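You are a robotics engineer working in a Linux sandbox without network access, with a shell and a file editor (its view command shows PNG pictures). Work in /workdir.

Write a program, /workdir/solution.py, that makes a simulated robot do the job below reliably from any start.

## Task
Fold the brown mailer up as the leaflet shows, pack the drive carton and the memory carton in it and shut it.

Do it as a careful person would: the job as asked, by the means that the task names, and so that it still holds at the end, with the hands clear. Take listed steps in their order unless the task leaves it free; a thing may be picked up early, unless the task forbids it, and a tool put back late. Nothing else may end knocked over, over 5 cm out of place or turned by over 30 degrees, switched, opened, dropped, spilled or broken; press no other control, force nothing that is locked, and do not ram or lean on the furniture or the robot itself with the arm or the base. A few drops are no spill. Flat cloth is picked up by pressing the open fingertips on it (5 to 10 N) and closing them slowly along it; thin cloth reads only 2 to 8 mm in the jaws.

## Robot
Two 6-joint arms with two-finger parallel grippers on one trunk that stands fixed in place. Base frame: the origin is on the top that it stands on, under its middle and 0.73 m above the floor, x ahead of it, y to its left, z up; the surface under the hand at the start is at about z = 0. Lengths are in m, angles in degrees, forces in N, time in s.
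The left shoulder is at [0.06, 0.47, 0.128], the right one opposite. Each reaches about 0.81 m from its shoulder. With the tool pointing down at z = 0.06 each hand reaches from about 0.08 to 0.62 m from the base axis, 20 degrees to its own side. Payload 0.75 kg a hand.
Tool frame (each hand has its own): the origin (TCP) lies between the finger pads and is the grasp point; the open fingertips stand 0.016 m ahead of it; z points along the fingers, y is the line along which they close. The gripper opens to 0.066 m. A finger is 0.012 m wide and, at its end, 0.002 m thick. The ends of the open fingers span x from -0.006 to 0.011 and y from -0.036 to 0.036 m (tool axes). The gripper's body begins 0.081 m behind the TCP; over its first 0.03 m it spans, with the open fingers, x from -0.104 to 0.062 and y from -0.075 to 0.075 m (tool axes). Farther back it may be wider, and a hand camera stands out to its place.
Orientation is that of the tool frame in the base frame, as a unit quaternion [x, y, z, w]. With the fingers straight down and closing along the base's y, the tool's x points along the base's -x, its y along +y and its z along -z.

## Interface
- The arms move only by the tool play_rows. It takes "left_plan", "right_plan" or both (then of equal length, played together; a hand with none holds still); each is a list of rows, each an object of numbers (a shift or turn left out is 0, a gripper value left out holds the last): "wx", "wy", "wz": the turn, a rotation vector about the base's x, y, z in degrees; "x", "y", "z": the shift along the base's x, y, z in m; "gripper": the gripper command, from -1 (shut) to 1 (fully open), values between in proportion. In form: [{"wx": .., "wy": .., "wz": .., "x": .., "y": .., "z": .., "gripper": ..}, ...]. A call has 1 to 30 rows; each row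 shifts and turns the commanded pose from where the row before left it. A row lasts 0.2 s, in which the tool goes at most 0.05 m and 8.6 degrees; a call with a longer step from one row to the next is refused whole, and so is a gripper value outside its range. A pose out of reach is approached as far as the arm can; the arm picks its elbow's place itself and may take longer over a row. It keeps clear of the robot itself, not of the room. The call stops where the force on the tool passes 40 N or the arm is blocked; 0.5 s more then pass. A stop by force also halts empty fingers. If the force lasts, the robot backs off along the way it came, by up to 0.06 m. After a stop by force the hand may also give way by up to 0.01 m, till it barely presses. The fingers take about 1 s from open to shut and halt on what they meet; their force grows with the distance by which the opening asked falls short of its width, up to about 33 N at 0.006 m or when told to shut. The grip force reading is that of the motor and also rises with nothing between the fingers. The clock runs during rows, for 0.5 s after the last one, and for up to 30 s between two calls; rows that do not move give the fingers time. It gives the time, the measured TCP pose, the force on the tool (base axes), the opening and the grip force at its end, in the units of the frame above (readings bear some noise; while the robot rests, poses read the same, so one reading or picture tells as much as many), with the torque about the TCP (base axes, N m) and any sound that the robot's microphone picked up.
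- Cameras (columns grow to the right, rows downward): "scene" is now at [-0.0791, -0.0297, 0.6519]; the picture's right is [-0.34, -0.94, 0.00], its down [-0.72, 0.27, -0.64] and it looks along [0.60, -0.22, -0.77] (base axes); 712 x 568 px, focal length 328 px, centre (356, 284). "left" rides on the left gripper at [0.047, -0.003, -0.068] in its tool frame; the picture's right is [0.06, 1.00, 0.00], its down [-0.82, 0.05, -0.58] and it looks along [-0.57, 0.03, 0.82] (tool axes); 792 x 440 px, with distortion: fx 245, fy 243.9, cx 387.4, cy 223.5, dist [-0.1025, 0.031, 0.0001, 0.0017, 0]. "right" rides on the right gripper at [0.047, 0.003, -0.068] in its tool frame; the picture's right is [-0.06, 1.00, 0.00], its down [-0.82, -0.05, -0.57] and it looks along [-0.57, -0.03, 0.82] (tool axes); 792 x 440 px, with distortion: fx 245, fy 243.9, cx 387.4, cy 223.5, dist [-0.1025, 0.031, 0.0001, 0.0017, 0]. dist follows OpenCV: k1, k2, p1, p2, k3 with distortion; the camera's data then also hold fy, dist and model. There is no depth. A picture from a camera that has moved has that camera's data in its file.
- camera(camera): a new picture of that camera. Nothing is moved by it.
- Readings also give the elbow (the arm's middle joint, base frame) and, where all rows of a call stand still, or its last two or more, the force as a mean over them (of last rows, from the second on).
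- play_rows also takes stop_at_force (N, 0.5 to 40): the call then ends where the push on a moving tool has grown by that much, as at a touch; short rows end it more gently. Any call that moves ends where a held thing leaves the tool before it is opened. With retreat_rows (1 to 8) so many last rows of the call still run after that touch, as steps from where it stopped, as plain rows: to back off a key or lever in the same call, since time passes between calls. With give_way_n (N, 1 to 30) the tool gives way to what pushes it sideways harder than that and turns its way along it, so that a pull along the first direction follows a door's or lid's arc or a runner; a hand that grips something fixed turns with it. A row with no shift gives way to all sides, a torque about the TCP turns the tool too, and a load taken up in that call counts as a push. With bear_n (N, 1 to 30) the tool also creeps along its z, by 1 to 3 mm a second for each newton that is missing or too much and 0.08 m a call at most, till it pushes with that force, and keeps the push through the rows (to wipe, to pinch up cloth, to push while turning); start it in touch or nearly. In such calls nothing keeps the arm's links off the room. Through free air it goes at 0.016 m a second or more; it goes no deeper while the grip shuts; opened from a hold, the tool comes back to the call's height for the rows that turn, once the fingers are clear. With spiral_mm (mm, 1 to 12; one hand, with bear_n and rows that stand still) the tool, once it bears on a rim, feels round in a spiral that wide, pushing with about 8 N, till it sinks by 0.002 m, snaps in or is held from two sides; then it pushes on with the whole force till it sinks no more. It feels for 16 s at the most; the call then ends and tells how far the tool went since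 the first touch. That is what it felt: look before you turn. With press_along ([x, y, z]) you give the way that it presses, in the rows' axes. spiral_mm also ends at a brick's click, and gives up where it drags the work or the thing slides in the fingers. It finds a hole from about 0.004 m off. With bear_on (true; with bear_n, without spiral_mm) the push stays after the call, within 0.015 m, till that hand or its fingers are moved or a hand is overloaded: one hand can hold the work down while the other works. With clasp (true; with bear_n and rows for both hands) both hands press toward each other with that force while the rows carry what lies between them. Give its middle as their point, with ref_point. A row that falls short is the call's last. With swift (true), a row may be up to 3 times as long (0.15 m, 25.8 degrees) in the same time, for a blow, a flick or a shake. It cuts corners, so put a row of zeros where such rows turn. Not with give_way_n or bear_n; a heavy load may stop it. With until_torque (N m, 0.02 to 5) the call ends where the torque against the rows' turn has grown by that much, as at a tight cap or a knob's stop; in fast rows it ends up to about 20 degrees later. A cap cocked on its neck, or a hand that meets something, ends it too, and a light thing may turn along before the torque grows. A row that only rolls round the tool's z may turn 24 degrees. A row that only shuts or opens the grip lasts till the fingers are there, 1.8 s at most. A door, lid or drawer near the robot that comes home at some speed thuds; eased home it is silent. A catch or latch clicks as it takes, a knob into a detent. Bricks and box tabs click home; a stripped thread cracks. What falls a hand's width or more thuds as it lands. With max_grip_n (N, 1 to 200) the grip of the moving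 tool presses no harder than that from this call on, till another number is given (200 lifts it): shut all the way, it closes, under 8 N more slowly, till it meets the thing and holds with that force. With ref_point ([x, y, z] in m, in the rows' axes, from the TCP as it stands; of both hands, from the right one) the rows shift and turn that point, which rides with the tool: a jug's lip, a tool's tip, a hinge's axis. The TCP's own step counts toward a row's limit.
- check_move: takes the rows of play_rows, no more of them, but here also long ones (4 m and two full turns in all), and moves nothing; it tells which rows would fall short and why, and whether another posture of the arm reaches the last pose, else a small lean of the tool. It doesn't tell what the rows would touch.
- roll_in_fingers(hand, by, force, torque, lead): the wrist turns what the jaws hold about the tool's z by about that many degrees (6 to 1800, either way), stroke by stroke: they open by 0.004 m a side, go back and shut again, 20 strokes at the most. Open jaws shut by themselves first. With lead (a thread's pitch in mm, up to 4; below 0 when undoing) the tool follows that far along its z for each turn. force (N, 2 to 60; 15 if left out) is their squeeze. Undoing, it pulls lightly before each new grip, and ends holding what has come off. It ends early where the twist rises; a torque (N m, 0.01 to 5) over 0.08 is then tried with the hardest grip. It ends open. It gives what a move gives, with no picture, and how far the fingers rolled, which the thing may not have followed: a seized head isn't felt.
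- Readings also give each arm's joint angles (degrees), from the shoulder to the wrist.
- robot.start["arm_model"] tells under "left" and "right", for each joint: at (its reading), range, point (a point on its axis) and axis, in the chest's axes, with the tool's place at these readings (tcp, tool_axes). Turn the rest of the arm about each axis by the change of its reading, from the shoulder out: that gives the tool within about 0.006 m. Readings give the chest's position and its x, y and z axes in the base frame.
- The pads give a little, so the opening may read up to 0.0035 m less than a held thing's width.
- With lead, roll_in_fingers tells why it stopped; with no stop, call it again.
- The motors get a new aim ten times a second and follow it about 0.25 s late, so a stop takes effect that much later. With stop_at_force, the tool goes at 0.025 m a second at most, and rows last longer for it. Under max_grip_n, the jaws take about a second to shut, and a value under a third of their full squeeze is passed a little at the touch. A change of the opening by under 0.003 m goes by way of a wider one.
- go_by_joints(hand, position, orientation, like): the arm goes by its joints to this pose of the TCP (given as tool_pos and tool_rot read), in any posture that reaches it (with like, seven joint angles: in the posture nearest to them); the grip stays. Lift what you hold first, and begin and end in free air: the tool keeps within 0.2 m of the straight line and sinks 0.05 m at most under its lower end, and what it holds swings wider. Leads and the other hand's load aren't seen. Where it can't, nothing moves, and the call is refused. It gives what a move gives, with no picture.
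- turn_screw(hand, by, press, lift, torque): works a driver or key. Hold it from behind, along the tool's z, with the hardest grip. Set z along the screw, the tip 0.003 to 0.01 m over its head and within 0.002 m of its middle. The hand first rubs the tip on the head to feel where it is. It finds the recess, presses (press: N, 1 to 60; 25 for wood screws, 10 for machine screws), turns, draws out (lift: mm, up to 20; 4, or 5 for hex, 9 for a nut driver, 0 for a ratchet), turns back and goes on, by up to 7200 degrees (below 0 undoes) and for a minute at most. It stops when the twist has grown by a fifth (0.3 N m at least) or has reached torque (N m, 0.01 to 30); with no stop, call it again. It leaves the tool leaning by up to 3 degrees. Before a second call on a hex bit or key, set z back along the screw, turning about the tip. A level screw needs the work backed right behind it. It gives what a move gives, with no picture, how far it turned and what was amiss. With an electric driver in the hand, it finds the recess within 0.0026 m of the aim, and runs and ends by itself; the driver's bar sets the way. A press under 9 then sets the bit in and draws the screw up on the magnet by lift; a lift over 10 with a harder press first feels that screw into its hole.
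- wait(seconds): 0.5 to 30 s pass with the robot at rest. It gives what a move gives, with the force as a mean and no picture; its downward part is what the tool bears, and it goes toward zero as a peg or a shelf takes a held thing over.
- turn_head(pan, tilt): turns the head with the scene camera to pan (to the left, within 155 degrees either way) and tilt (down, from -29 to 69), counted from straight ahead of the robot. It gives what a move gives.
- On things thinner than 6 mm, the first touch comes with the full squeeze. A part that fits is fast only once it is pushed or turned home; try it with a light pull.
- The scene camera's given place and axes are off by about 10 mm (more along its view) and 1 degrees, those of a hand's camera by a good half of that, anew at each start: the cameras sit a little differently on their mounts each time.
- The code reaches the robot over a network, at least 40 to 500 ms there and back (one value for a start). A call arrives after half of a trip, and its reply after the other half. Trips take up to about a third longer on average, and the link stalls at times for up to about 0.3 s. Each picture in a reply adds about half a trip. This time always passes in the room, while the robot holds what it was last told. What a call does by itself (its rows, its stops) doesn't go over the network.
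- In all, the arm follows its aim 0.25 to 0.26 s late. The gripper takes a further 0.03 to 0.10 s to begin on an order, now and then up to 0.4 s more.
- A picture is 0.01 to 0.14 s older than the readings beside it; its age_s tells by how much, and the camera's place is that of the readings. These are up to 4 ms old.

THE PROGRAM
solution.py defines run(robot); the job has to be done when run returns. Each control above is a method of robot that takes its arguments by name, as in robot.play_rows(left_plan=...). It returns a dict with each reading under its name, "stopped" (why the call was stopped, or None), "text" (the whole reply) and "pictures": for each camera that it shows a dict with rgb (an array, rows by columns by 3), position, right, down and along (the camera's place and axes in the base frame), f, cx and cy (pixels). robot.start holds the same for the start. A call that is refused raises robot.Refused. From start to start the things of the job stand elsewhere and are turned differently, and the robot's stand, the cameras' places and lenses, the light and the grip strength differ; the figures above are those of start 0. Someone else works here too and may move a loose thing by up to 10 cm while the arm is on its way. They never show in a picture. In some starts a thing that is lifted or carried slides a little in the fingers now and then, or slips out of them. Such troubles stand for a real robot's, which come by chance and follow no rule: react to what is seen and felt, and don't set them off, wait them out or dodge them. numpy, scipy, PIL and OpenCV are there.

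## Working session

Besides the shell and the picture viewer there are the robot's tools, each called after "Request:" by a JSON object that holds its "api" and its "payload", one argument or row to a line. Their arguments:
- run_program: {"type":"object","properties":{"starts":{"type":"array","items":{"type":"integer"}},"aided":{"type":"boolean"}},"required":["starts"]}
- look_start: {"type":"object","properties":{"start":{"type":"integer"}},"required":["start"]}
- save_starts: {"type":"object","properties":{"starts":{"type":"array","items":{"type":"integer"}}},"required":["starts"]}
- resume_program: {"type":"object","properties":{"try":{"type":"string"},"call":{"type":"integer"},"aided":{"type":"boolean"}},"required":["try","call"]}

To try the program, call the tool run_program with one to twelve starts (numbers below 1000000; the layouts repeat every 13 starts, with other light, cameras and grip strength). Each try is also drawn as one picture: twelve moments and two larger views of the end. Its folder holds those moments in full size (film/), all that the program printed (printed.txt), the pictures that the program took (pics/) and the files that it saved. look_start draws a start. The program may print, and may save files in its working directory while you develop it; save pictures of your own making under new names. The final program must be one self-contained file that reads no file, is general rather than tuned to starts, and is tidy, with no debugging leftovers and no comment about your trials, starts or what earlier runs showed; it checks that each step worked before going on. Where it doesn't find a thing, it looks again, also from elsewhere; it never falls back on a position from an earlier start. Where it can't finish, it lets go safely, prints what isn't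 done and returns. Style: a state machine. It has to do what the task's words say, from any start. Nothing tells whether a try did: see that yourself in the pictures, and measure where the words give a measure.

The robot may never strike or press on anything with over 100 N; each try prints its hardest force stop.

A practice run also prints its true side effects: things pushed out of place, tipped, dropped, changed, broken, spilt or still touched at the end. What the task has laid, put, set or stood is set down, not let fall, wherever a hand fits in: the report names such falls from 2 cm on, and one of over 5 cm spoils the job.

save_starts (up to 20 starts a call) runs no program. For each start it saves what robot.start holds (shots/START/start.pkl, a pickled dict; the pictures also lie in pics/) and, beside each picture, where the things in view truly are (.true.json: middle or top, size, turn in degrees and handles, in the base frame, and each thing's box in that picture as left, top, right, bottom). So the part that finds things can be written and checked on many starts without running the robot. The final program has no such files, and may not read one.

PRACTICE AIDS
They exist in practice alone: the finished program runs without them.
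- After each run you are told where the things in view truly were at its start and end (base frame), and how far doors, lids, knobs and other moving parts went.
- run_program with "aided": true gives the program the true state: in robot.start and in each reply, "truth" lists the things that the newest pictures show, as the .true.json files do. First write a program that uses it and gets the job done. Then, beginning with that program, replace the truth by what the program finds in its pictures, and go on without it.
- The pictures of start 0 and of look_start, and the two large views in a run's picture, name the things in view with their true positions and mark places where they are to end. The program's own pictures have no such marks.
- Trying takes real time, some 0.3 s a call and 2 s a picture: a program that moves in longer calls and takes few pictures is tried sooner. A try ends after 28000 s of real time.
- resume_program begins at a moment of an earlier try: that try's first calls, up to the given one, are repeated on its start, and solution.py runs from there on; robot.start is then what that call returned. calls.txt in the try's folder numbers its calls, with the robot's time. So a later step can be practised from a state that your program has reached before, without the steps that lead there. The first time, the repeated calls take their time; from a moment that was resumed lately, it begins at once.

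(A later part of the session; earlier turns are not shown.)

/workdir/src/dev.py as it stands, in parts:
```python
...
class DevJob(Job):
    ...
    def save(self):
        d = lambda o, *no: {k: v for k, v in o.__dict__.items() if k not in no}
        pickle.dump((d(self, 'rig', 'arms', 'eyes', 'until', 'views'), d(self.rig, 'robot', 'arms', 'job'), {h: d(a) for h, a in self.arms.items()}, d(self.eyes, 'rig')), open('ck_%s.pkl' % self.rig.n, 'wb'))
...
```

```bash
cd /workdir; mkdir -p /tmp/v; python3 - <<'E'
from PIL import Image, ImageDraw
S=list(range(124,134))
for k,grp in enumerate((S[:5],S[5:])):
    W=Image.new('RGB',(1500,5*260))
    for i,s in enumerate(grp):
        im=Image.open(f'runs/107_start{s}/film.png').convert('RGB')
        tiles=[im.crop((320*c+34,200*r,320*c+286,200*r+200)) for r,c in ((1,3),(2,0),(2,1),(2,2))]
        for j,t in enumerate(tiles):
            W.paste(t,(j*255,i*260+30))
        W.paste(im.crop((70,640,550,900)),(1020,i*260))
        ImageDraw.Draw(W).text((5,i*260+8),f'start {s}',fill='white')
    W.save(f'/tmp/v/m{k}.png')
E
```

```text
(no output)
```

View /tmp/v/m0.png

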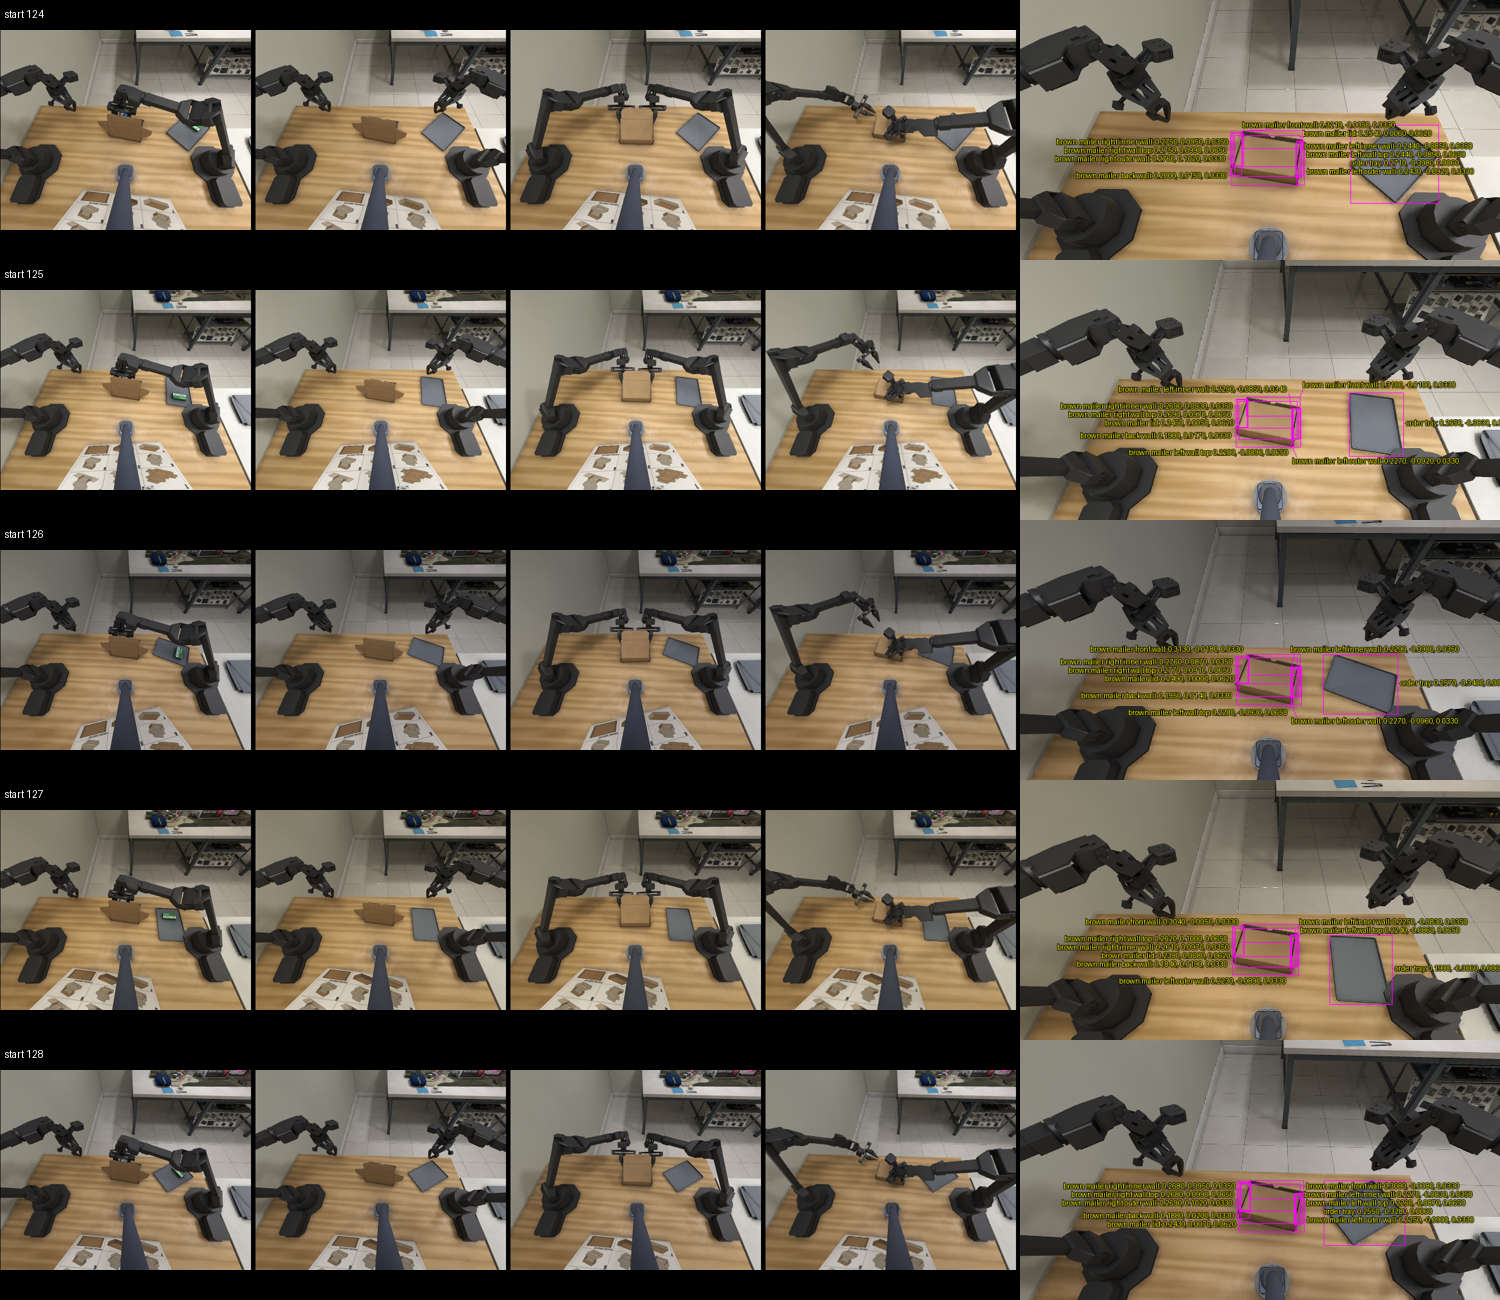

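View /tmp/v/m1.png

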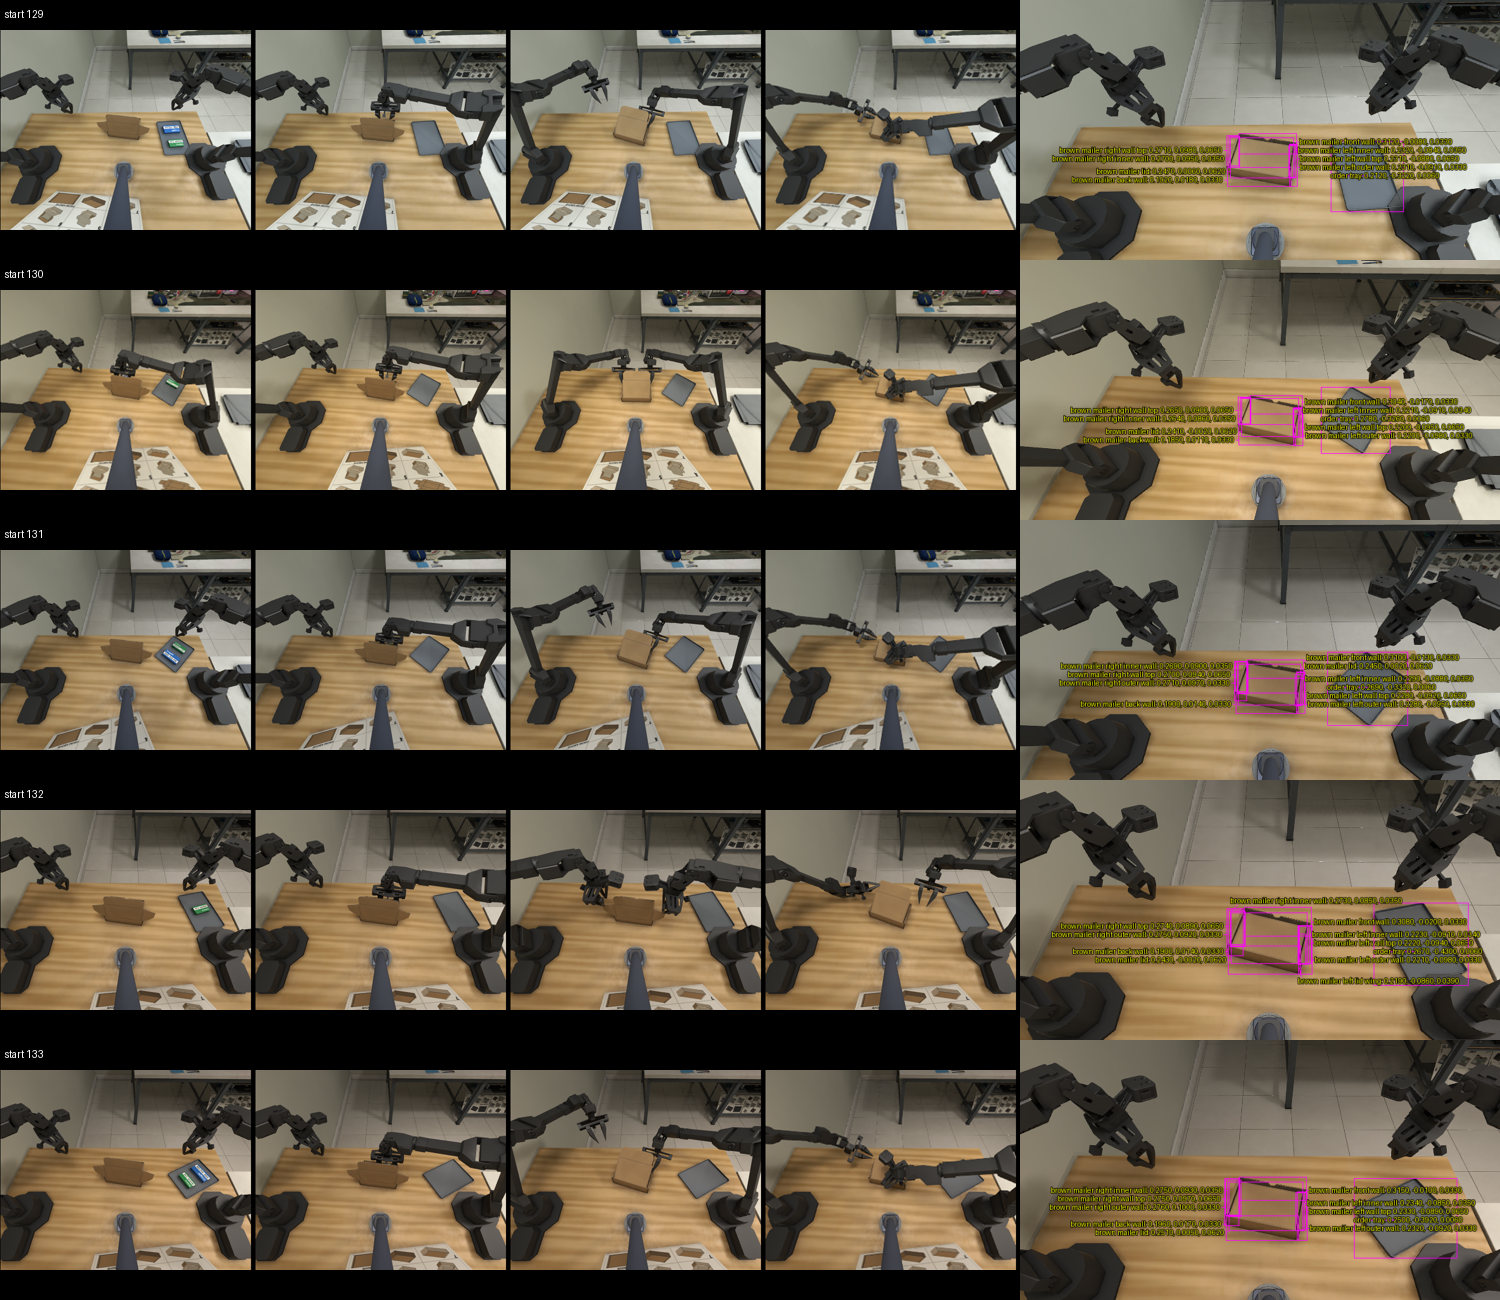

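Request:
{"api": "run_program", "payload": {
  "starts": [134,135,136,137,138,139,140,141,142,143]
}}

```text
start 134: the program ran to its end; ended at 559 s after 336 calls; force stops 0; side effects: none; picture: runs/108_start134/film.png
truly, at the start (base frame, m): brown mailer middle [0.24, 0.087, 0.002], turned 93.0 degrees; drive carton middle [0.236, -0.3, 0.013], turned -154.0 degrees; brown mailer inside top [0.236, 0.087, 0.003], turned 93.0 degrees; memory carton middle [0.28, -0.39, 0.013], turned -154.0 degrees; brown mailer front wall middle [0.33, 0.092, 0.002], turned to 0.0 degrees (shut 90.0, open 0.0); brown mailer left front ear middle [0.336, -0.029, 0.002], turned to -0.0 degrees (shut 90.0, open 0.0); brown mailer left outer wall middle [0.247, -0.043, 0.002], turned to -0.0 degrees (shut 90.0, open 0.0); brown mailer left wall top middle [0.249, -0.077, 0.002], turned to 0.0 degrees (shut 90.0, open 0.0); brown mailer right front ear middle [0.322, 0.213, 0.002], turned to -0.0 degrees (shut 90.0, open 0.0); brown mailer left inner wall middle [0.251, -0.112, 0.002], turned to 0.0 degrees (shut 90.0, open 0.0); brown mailer back wall middle [0.149, 0.082, 0.002], turned to -0.0 degrees (shut 90.0, open 0.0); brown mailer right outer wall middle [0.232, 0.217, 0.002], turned to -0.0 degrees (shut 90.0, open 0.0); brown mailer left back ear middle [0.158, -0.039, 0.002], turned to 0.0 degrees (shut 90.0, open 0.0); brown mailer right wall top middle [0.23, 0.252, 0.002], turned to 0.0 degrees (shut 90.0, open 0.0); order tray middle [0.258, -0.345, 0.006], turned -154.0 degrees; brown mailer right back ear middle [0.144, 0.203, 0.002], turned to 0.0 degrees (shut 90.0, open 0.0)
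truly, at the end (base frame, m): brown mailer middle [0.249, 0.007, 0.002], turned 78.0 degrees; order tray middle [0.258, -0.345, 0.006], turned -154.0 degrees; brown mailer right wall top middle [0.268, 0.1, 0.065], turned to 80.3 degrees (shut 90.0, open 0.0); brown mailer right outer wall middle [0.269, 0.104, 0.033], turned to 89.6 degrees (shut 90.0, open 0.0); brown mailer left wall top middle [0.229, -0.086, 0.065], turned to 80.9 degrees (shut 90.0, open 0.0); brown mailer right inner wall middle [0.267, 0.097, 0.035], turned to 99.0 degrees (shut 90.0, open 0.0); brown mailer right front ear middle [0.304, 0.093, 0.035], turned to 89.8 degrees (shut 90.0, open 0.0); brown mailer left front ear middle [0.265, -0.093, 0.035], turned to 89.8 degrees (shut 90.0, open 0.0); brown mailer left outer wall middle [0.229, -0.089, 0.033], turned to 89.6 degrees (shut 90.0, open 0.0); brown mailer left inner wall middle [0.23, -0.082, 0.035], turned to 98.4 degrees (shut 90.0, open 0.0); brown mailer lid middle [0.244, 0.008, 0.062], turned to 94.8 degrees (shut 90.0, open 0.0); brown mailer back wall middle [0.19, 0.019, 0.033], turned to 87.5 degrees (shut 90.0, open 0.0); brown mailer front wall middle [0.31, -0.006, 0.033], turned to 83.3 degrees (shut 90.0, open 0.0); brown mailer tuck flap middle [0.302, -0.004, 0.032], turned to 84.3 degrees (shut 90.0, open 0.0)
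truly, parts that move: brown mailer front wall turns from 90 (shut) to 0 (open) degrees: 0 at the start, 0 to 88.9 on the way, 83.3 at the end; brown mailer left front ear turns from 90 (shut) to 0 (open) degrees: -0 at the start, -0 to 163.9 on the way, 89.8 at the end; brown mailer left outer wall turns from 90 (shut) to 0 (open) degrees: -0 at the start, -0.3 to 90.4 on the way, 89.6 at the end; brown mailer left wall top turns from 90 (shut) to 0 (open) degrees: 0 at the start, 0 to 99.4 on the way, 80.9 at the end; brown mailer right front ear turns from 90 (shut) to 0 (open) degrees: -0 at the start, -0 to 151.9 on the way, 89.8 at the end; brown mailer left inner wall turns from 90 (shut) to 0 (open) degrees: 0 at the start, 0 to 110.8 on the way, 98.4 at the end; brown mailer back wall turns from 90 (shut) to 0 (open) degrees: -0 at the start, -0.1 to 128.3 on the way, 87.5 at the end; brown mailer right outer wall turns from 90 (shut) to 0 (open) degrees: -0 at the start, -5.6 to 90.5 on the way, 89.6 at the end
fetch: the memory carton has been moved
The mailer is folded, packed and shut.

start 135: the program ran to its end; ended at 594 s after 330 calls; force stops 0; side effects: none; picture: runs/108_start135/film.png
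truly, at the start (base frame, m): brown mailer middle [0.293, 0.042, 0.002], turned 109.0 degrees; drive carton middle [0.312, -0.38, 0.013], turned 166.0 degrees; brown mailer inside top [0.289, 0.041, 0.003], turned 109.0 degrees; memory carton middle [0.288, -0.477, 0.013], turned 166.0 degrees; order tray middle [0.3, -0.429, 0.006], turned 166.0 degrees; brown mailer right front ear middle [0.338, 0.186, 0.002], turned to -0.0 degrees (shut 90.0, open 0.0); brown mailer right inner wall middle [0.229, 0.231, 0.002], turned to 0.0 degrees (shut 90.0, open 0.0); brown mailer right wall top middle [0.24, 0.199, 0.002], turned to 0.0 degrees (shut 90.0, open 0.0); brown mailer right outer wall middle [0.251, 0.166, 0.002], turned to -0.0 degrees (shut 90.0, open 0.0); brown mailer left inner wall middle [0.356, -0.146, 0.002], turned to 0.0 degrees (shut 90.0, open 0.0); brown mailer left wall top middle [0.345, -0.114, 0.002], turned to 0.0 degrees (shut 90.0, open 0.0); brown mailer left back ear middle [0.247, -0.101, 0.002], turned to 0.0 degrees (shut 90.0, open 0.0); brown mailer left outer wall middle [0.334, -0.081, 0.002], turned to -0.0 degrees (shut 90.0, open 0.0); brown mailer left lid wing middle [0.157, -0.12, 0.002], turned to 0.0 degrees (shut 90.0, open 0.0); brown mailer front wall middle [0.378, 0.071, 0.002], turned to 0.0 degrees (shut 90.0, open 0.0)
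truly, at the end (base frame, m): brown mailer middle [0.236, 0.01, 0.002], turned 76.0 degrees; brown mailer right wall top middle [0.259, 0.102, 0.065], turned to 79.1 degrees (shut 90.0, open 0.0); brown mailer right outer wall middle [0.259, 0.106, 0.033], turned to 89.6 degrees (shut 90.0, open 0.0); brown mailer right inner wall middle [0.258, 0.099, 0.035], turned to 100.1 degrees (shut 90.0, open 0.0); brown mailer right front ear middle [0.294, 0.094, 0.035], turned to 89.6 degrees (shut 90.0, open 0.0); order tray middle [0.3, -0.429, 0.006], turned 166.0 degrees; brown mailer left wall top middle [0.213, -0.082, 0.065], turned to 79.9 degrees (shut 90.0, open 0.0); brown mailer left front ear middle [0.248, -0.091, 0.035], turned to 89.7 degrees (shut 90.0, open 0.0); brown mailer left outer wall middle [0.212, -0.086, 0.033], turned to 89.6 degrees (shut 90.0, open 0.0); brown mailer left inner wall middle [0.214, -0.079, 0.035], turned to 99.4 degrees (shut 90.0, open 0.0); brown mailer lid middle [0.231, 0.011, 0.062], turned to 95.4 degrees (shut 90.0, open 0.0); brown mailer back wall middle [0.177, 0.025, 0.033], turned to 86.9 degrees (shut 90.0, open 0.0); brown mailer front wall middle [0.297, -0.005, 0.033], turned to 83.3 degrees (shut 90.0, open 0.0); brown mailer tuck flap middle [0.288, -0.003, 0.032], turned to 83.6 degrees (shut 90.0, open 0.0)
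truly, parts that move: brown mailer right front ear turns from 90 (shut) to 0 (open) degrees: -0 at the start, -0 to 153.4 on the way, 89.6 at the end; brown mailer right inner wall turns from 90 (shut) to 0 (open) degrees: 0 at the start, 0 to 109.6 on the way, 100.1 at the end; brown mailer right wall top turns from 90 (shut) to 0 (open) degrees: 0 at the start, 0 to 86.2 on the way, 79.1 at the end; brown mailer right outer wall turns from 90 (shut) to 0 (open) degrees: -0 at the start, -7 to 90.5 on the way, 89.6 at the end; brown mailer left inner wall turns from 90 (shut) to 0 (open) degrees: 0 at the start, 0 to 113 on the way, 99.4 at the end; brown mailer left wall top turns from 90 (shut) to 0 (open) degrees: 0 at the start, 0 to 99.4 on the way, 79.9 at the end; brown mailer left back ear turns from 90 (shut) to 0 (open) degrees: 0 at the start, 0 to 148.5 on the way, 89.5 at the end; brown mailer left outer wall turns from 90 (shut) to 0 (open) degrees: -0 at the start, -0.1 to 90.5 on the way, 89.6 at the end
The mailer is folded, packed and shut.

start 136: the program ran to its end; ended at 556 s after 333 calls; force stops 0; side effects: none; picture: runs/108_start136/film.png
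truly, at the start (base frame, m): brown mailer middle [0.252, 0.035, 0.002], turned 128.0 degrees; drive carton middle [0.238, -0.41, 0.013], turned 0.0 degrees; brown mailer inside top [0.249, 0.033, 0.003], turned 128.0 degrees; memory carton middle [0.238, -0.31, 0.013], turned 0.0 degrees; brown mailer left outer wall middle [0.333, -0.067, 0.002], turned to -0.0 degrees (shut 90.0, open 0.0); brown mailer front wall middle [0.323, 0.091, 0.002], turned to 0.0 degrees (shut 90.0, open 0.0); brown mailer back wall middle [0.181, -0.021, 0.002], turned to -0.0 degrees (shut 90.0, open 0.0); brown mailer left front ear middle [0.398, -0.004, 0.002], turned to -0.0 degrees (shut 90.0, open 0.0); brown mailer left wall top middle [0.355, -0.094, 0.002], turned to 0.0 degrees (shut 90.0, open 0.0); brown mailer left back ear middle [0.258, -0.115, 0.002], turned to 0.0 degrees (shut 90.0, open 0.0); brown mailer left inner wall middle [0.376, -0.121, 0.002], turned to 0.0 degrees (shut 90.0, open 0.0); brown mailer right outer wall middle [0.172, 0.137, 0.002], turned to -0.0 degrees (shut 90.0, open 0.0); brown mailer lid middle [0.112, -0.077, 0.002], turned to -0.0 degrees (shut 90.0, open 0.0); brown mailer left lid wing middle [0.18, -0.163, 0.002], turned to 0.0 degrees (shut 90.0, open 0.0); brown mailer right front ear middle [0.247, 0.185, 0.002], turned to -0.0 degrees (shut 90.0, open 0.0); brown mailer right back ear middle [0.107, 0.074, 0.002], turned to 0.0 degrees (shut 90.0, open 0.0)
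truly, at the end (base frame, m): brown mailer middle [0.244, 0.01, 0.002], turned 80.0 degrees; order tray middle [0.238, -0.36, 0.006], turned 0.0 degrees; brown mailer right wall top middle [0.26, 0.104, 0.065], turned to 79.4 degrees (shut 90.0, open 0.0); brown mailer right outer wall middle [0.261, 0.107, 0.033], turned to 89.6 degrees (shut 90.0, open 0.0); brown mailer right inner wall middle [0.259, 0.1, 0.035], turned to 99.8 degrees (shut 90.0, open 0.0); brown mailer left wall top middle [0.228, -0.084, 0.065], turned to 80.8 degrees (shut 90.0, open 0.0); brown mailer right front ear middle [0.296, 0.097, 0.035], turned to 89.8 degrees (shut 90.0, open 0.0); brown mailer left front ear middle [0.264, -0.09, 0.035], turned to 89.8 degrees (shut 90.0, open 0.0); brown mailer left outer wall middle [0.227, -0.087, 0.033], turned to 89.6 degrees (shut 90.0, open 0.0); brown mailer left inner wall middle [0.228, -0.08, 0.035], turned to 98.5 degrees (shut 90.0, open 0.0); brown mailer lid middle [0.239, 0.011, 0.062], turned to 95.1 degrees (shut 90.0, open 0.0); brown mailer back wall middle [0.184, 0.02, 0.033], turned to 87.2 degrees (shut 90.0, open 0.0); brown mailer tuck flap middle [0.297, 0.001, 0.032], turned to 83.9 degrees (shut 90.0, open 0.0); brown mailer front wall middle [0.306, -0.001, 0.033], turned to 83.3 degrees (shut 90.0, open 0.0)
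truly, parts that move: brown mailer left outer wall turns from 90 (shut) to 0 (open) degrees: -0 at the start, -0.5 to 90.5 on the way, 89.6 at the end; brown mailer front wall turns from 90 (shut) to 0 (open) degrees: 0 at the start, 0 to 89.4 on the way, 83.3 at the end; brown mailer back wall turns from 90 (shut) to 0 (open) degrees: -0 at the start, -0 to 127.1 on the way, 87.2 at the end; brown mailer left front ear turns from 90 (shut) to 0 (open) degrees: -0 at the start, -2.6 to 163.6 on the way, 89.8 at the end; brown mailer left wall top turns from 90 (shut) to 0 (open) degrees: 0 at the start, 0 to 98.7 on the way, 80.8 at the end; brown mailer left back ear turns from 90 (shut) to 0 (open) degrees: 0 at the start, 0 to 152 on the way, 89.5 at the end; brown mailer left inner wall turns from 90 (shut) to 0 (open) degrees: 0 at the start, -0.1 to 111.5 on the way, 98.5 at the end; brown mailer right outer wall turns from 90 (shut) to 0 (open) degrees: -0 at the start, -7.9 to 90.4 on the way, 89.6 at the end
The mailer is folded, packed and shut.

start 137: the program ran to its end; ended at 543 s after 333 calls; force stops 0; side effects: none; picture: runs/108_start137/film.png
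truly, at the start (base frame, m): brown mailer middle [0.337, 0.013, 0.002], turned 102.0 degrees; drive carton middle [0.238, -0.361, 0.013], turned -138.0 degrees; brown mailer inside top [0.333, 0.012, 0.003], turned 102.0 degrees; memory carton middle [0.305, -0.435, 0.013], turned -138.0 degrees; order tray middle [0.271, -0.398, 0.006], turned -138.0 degrees; brown mailer left inner wall middle [0.377, -0.182, 0.002], turned to 0.0 degrees (shut 90.0, open 0.0); brown mailer left wall top middle [0.37, -0.149, 0.002], turned to 0.0 degrees (shut 90.0, open 0.0); brown mailer left back ear middle [0.274, -0.124, 0.002], turned to 0.0 degrees (shut 90.0, open 0.0); brown mailer right inner wall middle [0.297, 0.208, 0.002], turned to 0.0 degrees (shut 90.0, open 0.0); brown mailer left lid wing middle [0.182, -0.131, 0.002], turned to 0.0 degrees (shut 90.0, open 0.0); brown mailer left outer wall middle [0.363, -0.114, 0.002], turned to -0.0 degrees (shut 90.0, open 0.0); brown mailer right wall top middle [0.304, 0.175, 0.002], turned to 0.0 degrees (shut 90.0, open 0.0); brown mailer right front ear middle [0.4, 0.15, 0.002], turned to -0.0 degrees (shut 90.0, open 0.0); brown mailer right outer wall middle [0.311, 0.14, 0.002], turned to -0.0 degrees (shut 90.0, open 0.0)
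truly, at the end (base frame, m): brown mailer middle [0.264, -0.01, 0.002], turned 83.0 degrees; order tray middle [0.271, -0.398, 0.006], turned -138.0 degrees; brown mailer left wall top middle [0.252, -0.104, 0.065], turned to 82.4 degrees (shut 90.0, open 0.0); brown mailer right wall top middle [0.276, 0.085, 0.065], turned to 79.4 degrees (shut 90.0, open 0.0); brown mailer left outer wall middle [0.251, -0.108, 0.033], turned to 89.6 degrees (shut 90.0, open 0.0); brown mailer right outer wall middle [0.276, 0.088, 0.033], turned to 89.6 degrees (shut 90.0, open 0.0); brown mailer left inner wall middle [0.252, -0.1, 0.034], turned to 96.9 degrees (shut 90.0, open 0.0); brown mailer right inner wall middle [0.275, 0.081, 0.035], turned to 99.9 degrees (shut 90.0, open 0.0); brown mailer right front ear middle [0.312, 0.08, 0.035], turned to 89.5 degrees (shut 90.0, open 0.0); brown mailer lid middle [0.259, -0.009, 0.062], turned to 95.3 degrees (shut 90.0, open 0.0); brown mailer front wall middle [0.326, -0.018, 0.033], turned to 83.3 degrees (shut 90.0, open 0.0); brown mailer tuck flap middle [0.318, -0.017, 0.032], turned to 83.6 degrees (shut 90.0, open 0.0); brown mailer back wall middle [0.204, -0.002, 0.033], turned to 87.0 degrees (shut 90.0, open 0.0)
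truly, parts that move: brown mailer left inner wall turns from 90 (shut) to 0 (open) degrees: 0 at the start, 0 to 111.3 on the way, 96.9 at the end; brown mailer left wall top turns from 90 (shut) to 0 (open) degrees: 0 at the start, 0 to 98.4 on the way, 82.4 at the end; brown mailer left back ear turns from 90 (shut) to 0 (open) degrees: 0 at the start, 0 to 148.2 on the way, 89.5 at the end; brown mailer right inner wall turns from 90 (shut) to 0 (open) degrees: 0 at the start, 0 to 109.5 on the way, 99.9 at the end; brown mailer left lid wing turns from 90 (shut) to 0 (open) degrees: 0 at the start, -1.6 to 92.3 on the way, 89 at the end; brown mailer left outer wall turns from 90 (shut) to 0 (open) degrees: -0 at the start, -0.2 to 90.4 on the way, 89.6 at the end; brown mailer right wall top turns from 90 (shut) to 0 (open) degrees: 0 at the start, 0 to 88.3 on the way, 79.4 at the end; brown mailer right front ear turns from 90 (shut) to 0 (open) degrees: -0 at the start, -0 to 149.3 on the way, 89.5 at the end
The mailer is folded, packed and shut.

start 138: the program ran to its end; ended at 660 s after 304 calls; force stops 0; side effects: none; picture: runs/108_start138/film.png
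truly, at the start (base frame, m): brown mailer middle [0.331, 0.002, 0.002], turned 82.0 degrees; drive carton middle [0.315, -0.391, 0.013], turned 81.0 degrees; brown mailer inside top [0.327, 0.003, 0.003], turned 82.0 degrees; memory carton middle [0.216, -0.375, 0.013], turned 81.0 degrees; brown mailer back wall middle [0.241, 0.014, 0.002], turned to -0.0 degrees (shut 90.0, open 0.0); brown mailer front wall middle [0.42, -0.01, 0.002], turned to 0.0 degrees (shut 90.0, open 0.0); brown mailer left back ear middle [0.226, -0.106, 0.002], turned to 0.0 degrees (shut 90.0, open 0.0); brown mailer left outer wall middle [0.313, -0.127, 0.002], turned to -0.0 degrees (shut 90.0, open 0.0); brown mailer right back ear middle [0.259, 0.134, 0.002], turned to 0.0 degrees (shut 90.0, open 0.0); brown mailer right outer wall middle [0.348, 0.131, 0.002], turned to -0.0 degrees (shut 90.0, open 0.0); brown mailer lid middle [0.153, 0.026, 0.002], turned to -0.0 degrees (shut 90.0, open 0.0); brown mailer left wall top middle [0.309, -0.161, 0.002], turned to 0.0 degrees (shut 90.0, open 0.0); brown mailer right wall top middle [0.353, 0.166, 0.002], turned to 0.0 degrees (shut 90.0, open 0.0); brown mailer left front ear middle [0.403, -0.13, 0.002], turned to -0.0 degrees (shut 90.0, open 0.0); brown mailer right front ear middle [0.435, 0.11, 0.002], turned to -0.0 degrees (shut 90.0, open 0.0); brown mailer left lid wing middle [0.138, -0.083, 0.002], turned to 0.0 degrees (shut 90.0, open 0.0)
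truly, at the end (base frame, m): brown mailer middle [0.25, 0.003, 0.002], turned 76.0 degrees; order tray middle [0.265, -0.383, 0.006], turned 81.0 degrees; brown mailer right wall top middle [0.273, 0.095, 0.065], turned to 80.6 degrees (shut 90.0, open 0.0); brown mailer right outer wall middle [0.274, 0.099, 0.033], turned to 89.6 degrees (shut 90.0, open 0.0); brown mailer left wall top middle [0.227, -0.089, 0.065], turned to 81.5 degrees (shut 90.0, open 0.0); brown mailer right inner wall middle [0.272, 0.092, 0.035], turned to 98.6 degrees (shut 90.0, open 0.0); brown mailer left front ear middle [0.263, -0.098, 0.035], turned to 89.8 degrees (shut 90.0, open 0.0); brown mailer right front ear middle [0.308, 0.087, 0.035], turned to 89.7 degrees (shut 90.0, open 0.0); brown mailer left outer wall middle [0.226, -0.093, 0.033], turned to 89.6 degrees (shut 90.0, open 0.0); brown mailer left inner wall middle [0.228, -0.086, 0.035], turned to 97.7 degrees (shut 90.0, open 0.0); brown mailer lid middle [0.246, 0.004, 0.062], turned to 94.5 degrees (shut 90.0, open 0.0); brown mailer front wall middle [0.311, -0.012, 0.033], turned to 83.4 degrees (shut 90.0, open 0.0); brown mailer tuck flap middle [0.303, -0.01, 0.032], turned to 84.6 degrees (shut 90.0, open 0.0); brown mailer back wall middle [0.192, 0.017, 0.033], turned to 87.8 degrees (shut 90.0, open 0.0)
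truly, parts that move: brown mailer back wall turns from 90 (shut) to 0 (open) degrees: -0 at the start, -0 to 128.8 on the way, 87.8 at the end; brown mailer front wall turns from 90 (shut) to 0 (open) degrees: 0 at the start, 0 to 89.8 on the way, 83.4 at the end; brown mailer left back ear turns from 90 (shut) to 0 (open) degrees: 0 at the start, 0 to 152.6 on the way, 89.5 at the end; brown mailer left outer wall turns from 90 (shut) to 0 (open) degrees: -0 at the start, -1.5 to 90.4 on the way, 89.6 at the end; brown mailer right back ear turns from 90 (shut) to 0 (open) degrees: 0 at the start, 0 to 171 on the way, 89.5 at the end; brown mailer right outer wall turns from 90 (shut) to 0 (open) degrees: -0 at the start, -6.3 to 90.5 on the way, 89.6 at the end; brown mailer lid turns from 90 (shut) to 0 (open) degrees: -0 at the start, -3.9 to 94.5 on the way, 94.5 at the end; brown mailer left wall top turns from 90 (shut) to 0 (open) degrees: 0 at the start, 0 to 99 on the way, 81.5 at the end
The mailer is folded, packed and shut.

start 139: the program ran to its end; ended at 552 s after 312 calls; force stops 0; side effects: none; picture: runs/108_start139/film.png
truly, at the start (base frame, m): brown mailer middle [0.237, 0.065, 0.002], turned 115.0 degrees; drive carton middle [0.278, -0.294, 0.013], turned 156.0 degrees; brown mailer inside top [0.233, 0.064, 0.003], turned 115.0 degrees; memory carton middle [0.237, -0.386, 0.013], turned 156.0 degrees; brown mailer left front ear middle [0.368, -0.008, 0.002], turned to -0.0 degrees (shut 90.0, open 0.0); brown mailer front wall middle [0.319, 0.103, 0.002], turned to 0.0 degrees (shut 90.0, open 0.0); brown mailer left outer wall middle [0.291, -0.053, 0.002], turned to -0.0 degrees (shut 90.0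, open 0.0); brown mailer left wall top middle [0.305, -0.085, 0.002], turned to 0.0 degrees (shut 90.0, open 0.0); brown mailer left inner wall middle [0.32, -0.116, 0.002], turned to 0.0 degrees (shut 90.0, open 0.0); brown mailer left back ear middle [0.206, -0.082, 0.002], turned to 0.0 degrees (shut 90.0, open 0.0); brown mailer right front ear middle [0.267, 0.213, 0.002], turned to -0.0 degrees (shut 90.0, open 0.0); brown mailer back wall middle [0.154, 0.028, 0.002], turned to -0.0 degrees (shut 90.0, open 0.0); brown mailer right outer wall middle [0.182, 0.183, 0.002], turned to -0.0 degrees (shut 90.0, open 0.0); order tray middle [0.257, -0.34, 0.006], turned 156.0 degrees; brown mailer right wall top middle [0.168, 0.215, 0.002], turned to 0.0 degrees (shut 90.0, open 0.0); brown mailer right back ear middle [0.105, 0.138, 0.002], turned to 0.0 degrees (shut 90.0, open 0.0)
truly, at the end (base frame, m): brown mailer middle [0.251, 0.003, 0.002], turned 80.0 degrees; order tray middle [0.257, -0.34, 0.006], turned 156.0 degrees; brown mailer right wall top middle [0.268, 0.096, 0.065], turned to 79.7 degrees (shut 90.0, open 0.0); brown mailer right outer wall middle [0.269, 0.1, 0.033], turned to 89.6 degrees (shut 90.0, open 0.0); brown mailer left wall top middle [0.235, -0.091, 0.065], turned to 81.5 degrees (shut 90.0, open 0.0); brown mailer right inner wall middle [0.268, 0.093, 0.035], turned to 99.6 degrees (shut 90.0, open 0.0); brown mailer right front ear middle [0.304, 0.09, 0.035], turned to 89.6 degrees (shut 90.0, open 0.0); brown mailer left front ear middle [0.27, -0.097, 0.035], turned to 89.8 degrees (shut 90.0, open 0.0); brown mailer left outer wall middle [0.234, -0.094, 0.033], turned to 89.6 degrees (shut 90.0, open 0.0); brown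 mailer left inner wall middle [0.235, -0.087, 0.035], turned to 97.8 degrees (shut 90.0, open 0.0); brown mailer lid middle [0.247, 0.003, 0.062], turned to 95.0 degrees (shut 90.0, open 0.0); brown mailer back wall middle [0.192, 0.013, 0.033], turned to 87.3 degrees (shut 90.0, open 0.0); brown mailer front wall middle [0.313, -0.009, 0.033], turned to 83.3 degrees (shut 90.0, open 0.0); brown mailer tuck flap middle [0.305, -0.007, 0.032], turned to 84.1 degrees (shut 90.0, open 0.0)
truly, parts that move: brown mailer left front ear turns from 90 (shut) to 0 (open) degrees: -0 at the start, -1.3 to 163.6 on the way, 89.8 at the end; brown mailer front wall turns from 90 (shut) to 0 (open) degrees: 0 at the start, 0 to 88.9 on the way, 83.3 at the end; brown mailer left outer wall turns from 90 (shut) to 0 (open) degrees: -0 at the start, -1.5 to 90.4 on the way, 89.6 at the end; brown mailer left wall top turns from 90 (shut) to 0 (open) degrees: 0 at the start, 0 to 99.4 on the way, 81.5 at the end; brown mailer left inner wall turns from 90 (shut) to 0 (open) degrees: 0 at the start, 0 to 110 on the way, 97.8 at the end; brown mailer left back ear turns from 90 (shut) to 0 (open) degrees: 0 at the start, 0 to 152.3 on the way, 89.5 at the end; brown mailer right front ear turns from 90 (shut) to 0 (open) degrees: -0 at the start, -0 to 148.1 on the way, 89.6 at the end; brown mailer back wall turns from 90 (shut) to 0 (open) degrees: -0 at the start, -0 to 126.3 on the way, 87.3 at the end
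The mailer is folded, packed and shut.

start 140: the program ran to its end; ended at 576 s after 329 calls; force stops 0; side effects: none; picture: runs/108_start140/film.png
truly, at the start (base frame, m): brown mailer middle [0.331, 0.054, 0.002], turned 88.0 degrees; drive carton middle [0.141, -0.302, 0.013], turned -94.0 degrees; brown mailer inside top [0.327, 0.054, 0.003], turned 88.0 degrees; memory carton middle [0.24, -0.309, 0.013], turned -94.0 degrees; brown mailer front wall middle [0.422, 0.05, 0.002], turned to -0.0 degrees (shut 90.0, open 0.0); brown mailer left outer wall middle [0.326, -0.076, 0.002], turned to -0.0 degrees (shut 90.0, open 0.0); brown mailer left front ear middle [0.415, -0.071, 0.002], turned to -0.0 degrees (shut 90.0, open 0.0); brown mailer back wall middle [0.241, 0.058, 0.002], turned to -0.0 degrees (shut 90.0, open 0.0); brown mailer left wall top middle [0.324, -0.111, 0.002], turned to 0.0 degrees (shut 90.0, open 0.0); brown mailer left back ear middle [0.237, -0.063, 0.002], turned to 0.0 degrees (shut 90.0, open 0.0); brown mailer right outer wall middle [0.337, 0.184, 0.002], turned to -0.0 degrees (shut 90.0, open 0.0); brown mailer right front ear middle [0.426, 0.171, 0.002], turned to -0.0 degrees (shut 90.0, open 0.0); brown mailer left inner wall middle [0.323, -0.145, 0.002], turned to 0.0 degrees (shut 90.0, open 0.0); brown mailer right back ear middle [0.248, 0.179, 0.002], turned to 0.0 degrees (shut 90.0, open 0.0); brown mailer right wall top middle [0.339, 0.219, 0.002], turned to 0.0 degrees (shut 90.0, open 0.0); brown mailer lid middle [0.152, 0.062, 0.002], turned to -0.0 degrees (shut 90.0, open 0.0)
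truly, at the end (base frame, m): brown mailer middle [0.248, -0.001, 0.002], turned 79.0 degrees; order tray middle [0.19, -0.305, 0.006], turned -94.0 degrees; brown mailer right wall top middle [0.267, 0.093, 0.065], turned to 80.0 degrees (shut 90.0, open 0.0); brown mailer left wall top middle [0.229, -0.094, 0.065], turned to 81.5 degrees (shut 90.0, open 0.0); brown mailer right outer wall middle [0.268, 0.096, 0.033], turned to 89.6 degrees (shut 90.0, open 0.0); brown mailer left front ear middle [0.265, -0.101, 0.035], turned to 89.8 degrees (shut 90.0, open 0.0); brown mailer right inner wall middle [0.266, 0.089, 0.035], turned to 99.2 degrees (shut 90.0, open 0.0); brown mailer right front ear middle [0.303, 0.085, 0.035], turned to 89.7 degrees (shut 90.0, open 0.0); brown mailer left outer wall middle [0.228, -0.097, 0.033], turned to 89.6 degrees (shut 90.0, open 0.0); brown mailer left inner wall middle [0.23, -0.09, 0.035], turned to 97.8 degrees (shut 90.0, open 0.0); brown mailer lid middle [0.243, 0.0, 0.062], turned to 95.2 degrees (shut 90.0, open 0.0); brown mailer front wall middle [0.309, -0.013, 0.033], turned to 83.3 degrees (shut 90.0, open 0.0); brown mailer tuck flap middle [0.301, -0.011, 0.032], turned to 83.8 degrees (shut 90.0, open 0.0); brown mailer back wall middle [0.189, 0.011, 0.033], turned to 87.1 degrees (shut 90.0, open 0.0)
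truly, parts that move: brown mailer front wall turns from 90 (shut) to 0 (open) degrees: -0 at the start, -0 to 89.4 on the way, 83.3 at the end; brown mailer left outer wall turns from 90 (shut) to 0 (open) degrees: -0 at the start, -1.4 to 90.4 on the way, 89.6 at the end; brown mailer left front ear turns from 90 (shut) to 0 (open) degrees: -0 at the start, -1.3 to 164.4 on the way, 89.8 at the end; brown mailer back wall turns from 90 (shut) to 0 (open) degrees: -0 at the start, -0 to 125.8 on the way, 87.1 at the end; brown mailer left wall top turns from 90 (shut) to 0 (open) degrees: 0 at the start, 0 to 99 on the way, 81.5 at the end; brown mailer left back ear turns from 90 (shut) to 0 (open) degrees: 0 at the start, 0 to 150.3 on the way, 89.5 at the end; brown mailer right outer wall turns from 90 (shut) to 0 (open) degrees: -0 at the start, -7.2 to 90.4 on the way, 89.6 at the end; brown mailer right front ear turns from 90 (shut) to 0 (open) degrees: -0 at the start, -0 to 156 on the way, 89.7 at the end
The mailer is folded, packed and shut.

start 141: the program ran to its end; ended at 579 s after 329 calls; force stops 0; side effects: none; picture: runs/108_start141/film.png
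truly, at the start (base frame, m): brown mailer middle [0.255, 0.075, 0.002], turned 70.0 degrees; drive carton middle [0.23, -0.284, 0.013], turned -150.0 degrees; brown mailer inside top [0.251, 0.076, 0.003], turned 70.0 degrees; memory carton middle [0.28, -0.371, 0.013], turned -150.0 degrees; brown mailer front wall middle [0.34, 0.044, 0.002], turned to 0.0 degrees (shut 90.0, open 0.0); brown mailer left front ear middle [0.297, -0.07, 0.002], turned to -0.0 degrees (shut 90.0, open 0.0); brown mailer right front ear middle [0.381, 0.158, 0.002], turned to -0.0 degrees (shut 90.0, open 0.0); brown mailer left outer wall middle [0.21, -0.047, 0.002], turned to -0.0 degrees (shut 90.0, open 0.0); brown mailer right outer wall middle [0.3, 0.197, 0.002], turned to -0.0 degrees (shut 90.0, open 0.0); brown mailer left wall top middle [0.198, -0.08, 0.002], turned to 0.0 degrees (shut 90.0, open 0.0); brown mailer back wall middle [0.17, 0.106, 0.002], turned to -0.0 degrees (shut 90.0, open 0.0); brown mailer right wall top middle [0.312, 0.23, 0.002], turned to 0.0 degrees (shut 90.0, open 0.0); brown mailer left inner wall middle [0.186, -0.112, 0.002], turned to 0.0 degrees (shut 90.0, open 0.0); brown mailer left back ear middle [0.129, -0.008, 0.002], turned to 0.0 degrees (shut 90.0, open 0.0); brown mailer right back ear middle [0.213, 0.22, 0.002], turned to 0.0 degrees (shut 90.0, open 0.0); brown mailer right inner wall middle [0.324, 0.262, 0.002], turned to 0.0 degrees (shut 90.0, open 0.0)
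truly, at the end (base frame, m): brown mailer middle [0.239, 0.008, 0.002], turned 79.0 degrees; order tray middle [0.254, -0.328, 0.006], turned -150.0 degrees; brown mailer right wall top middle [0.257, 0.102, 0.065], turned to 80.2 degrees (shut 90.0, open 0.0); brown mailer left wall top middle [0.22, -0.085, 0.065], turned to 81.0 degrees (shut 90.0, open 0.0); brown mailer right outer wall middle [0.258, 0.105, 0.033], turned to 89.6 degrees (shut 90.0, open 0.0); brown mailer right inner wall middle [0.256, 0.098, 0.035], turned to 99.1 degrees (shut 90.0, open 0.0); brown mailer right front ear middle [0.293, 0.094, 0.035], turned to 89.8 degrees (shut 90.0, open 0.0); brown mailer left front ear middle [0.256, -0.092, 0.035], turned to 89.9 degrees (shut 90.0, open 0.0); brown mailer left outer wall middle [0.219, -0.088, 0.033], turned to 89.6 degrees (shut 90.0, open 0.0); brown mailer left inner wall middle [0.221, -0.081, 0.035], turned to 98.3 degrees (shut 90.0, open 0.0); brown mailer lid middle [0.237, 0.009, 0.062], turned to 92.7 degrees (shut 90.0, open 0.0); brown mailer front wall middle [0.3, -0.004, 0.033], turned to 83.3 degrees (shut 90.0, open 0.0); brown mailer tuck flap middle [0.293, -0.002, 0.032], turned to 86.5 degrees (shut 90.0, open 0.0); brown mailer back wall middle [0.18, 0.02, 0.033], turned to 89.6 degrees (shut 90.0, open 0.0)
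truly, parts that move: brown mailer front wall turns from 90 (shut) to 0 (open) degrees: 0 at the start, 0 to 90.5 on the way, 83.3 at the end; brown mailer left front ear turns from 90 (shut) to 0 (open) degrees: -0 at the start, -3.2 to 165.7 on the way, 89.9 at the end; brown mailer right front ear turns from 90 (shut) to 0 (open) degrees: -0 at the start, -0 to 153.8 on the way, 89.8 at the end; brown mailer left outer wall turns from 90 (shut) to 0 (open) degrees: -0 at the start, -0.1 to 90.4 on the way, 89.6 at the end; brown mailer right outer wall turns from 90 (shut) to 0 (open) degrees: -0 at the start, -3.3 to 90.5 on the way, 89.6 at the end; brown mailer left wall top turns from 90 (shut) to 0 (open) degrees: 0 at the start, 0 to 99.2 on the way, 81 at the end; brown mailer back wall turns from 90 (shut) to 0 (open) degrees: -0 at the start, -0.1 to 127.1 on the way, 89.6 at the end; brown mailer right wall top turns from 90 (shut) to 0 (open) degrees: 0 at the start, 0 to 88.7 on the way, 80.2 at the end
The mailer is folded, packed and shut.

start 142: the program ran to its end; ended at 541 s after 300 calls; force stops 0; side effects: none; picture: runs/108_start142/film.png
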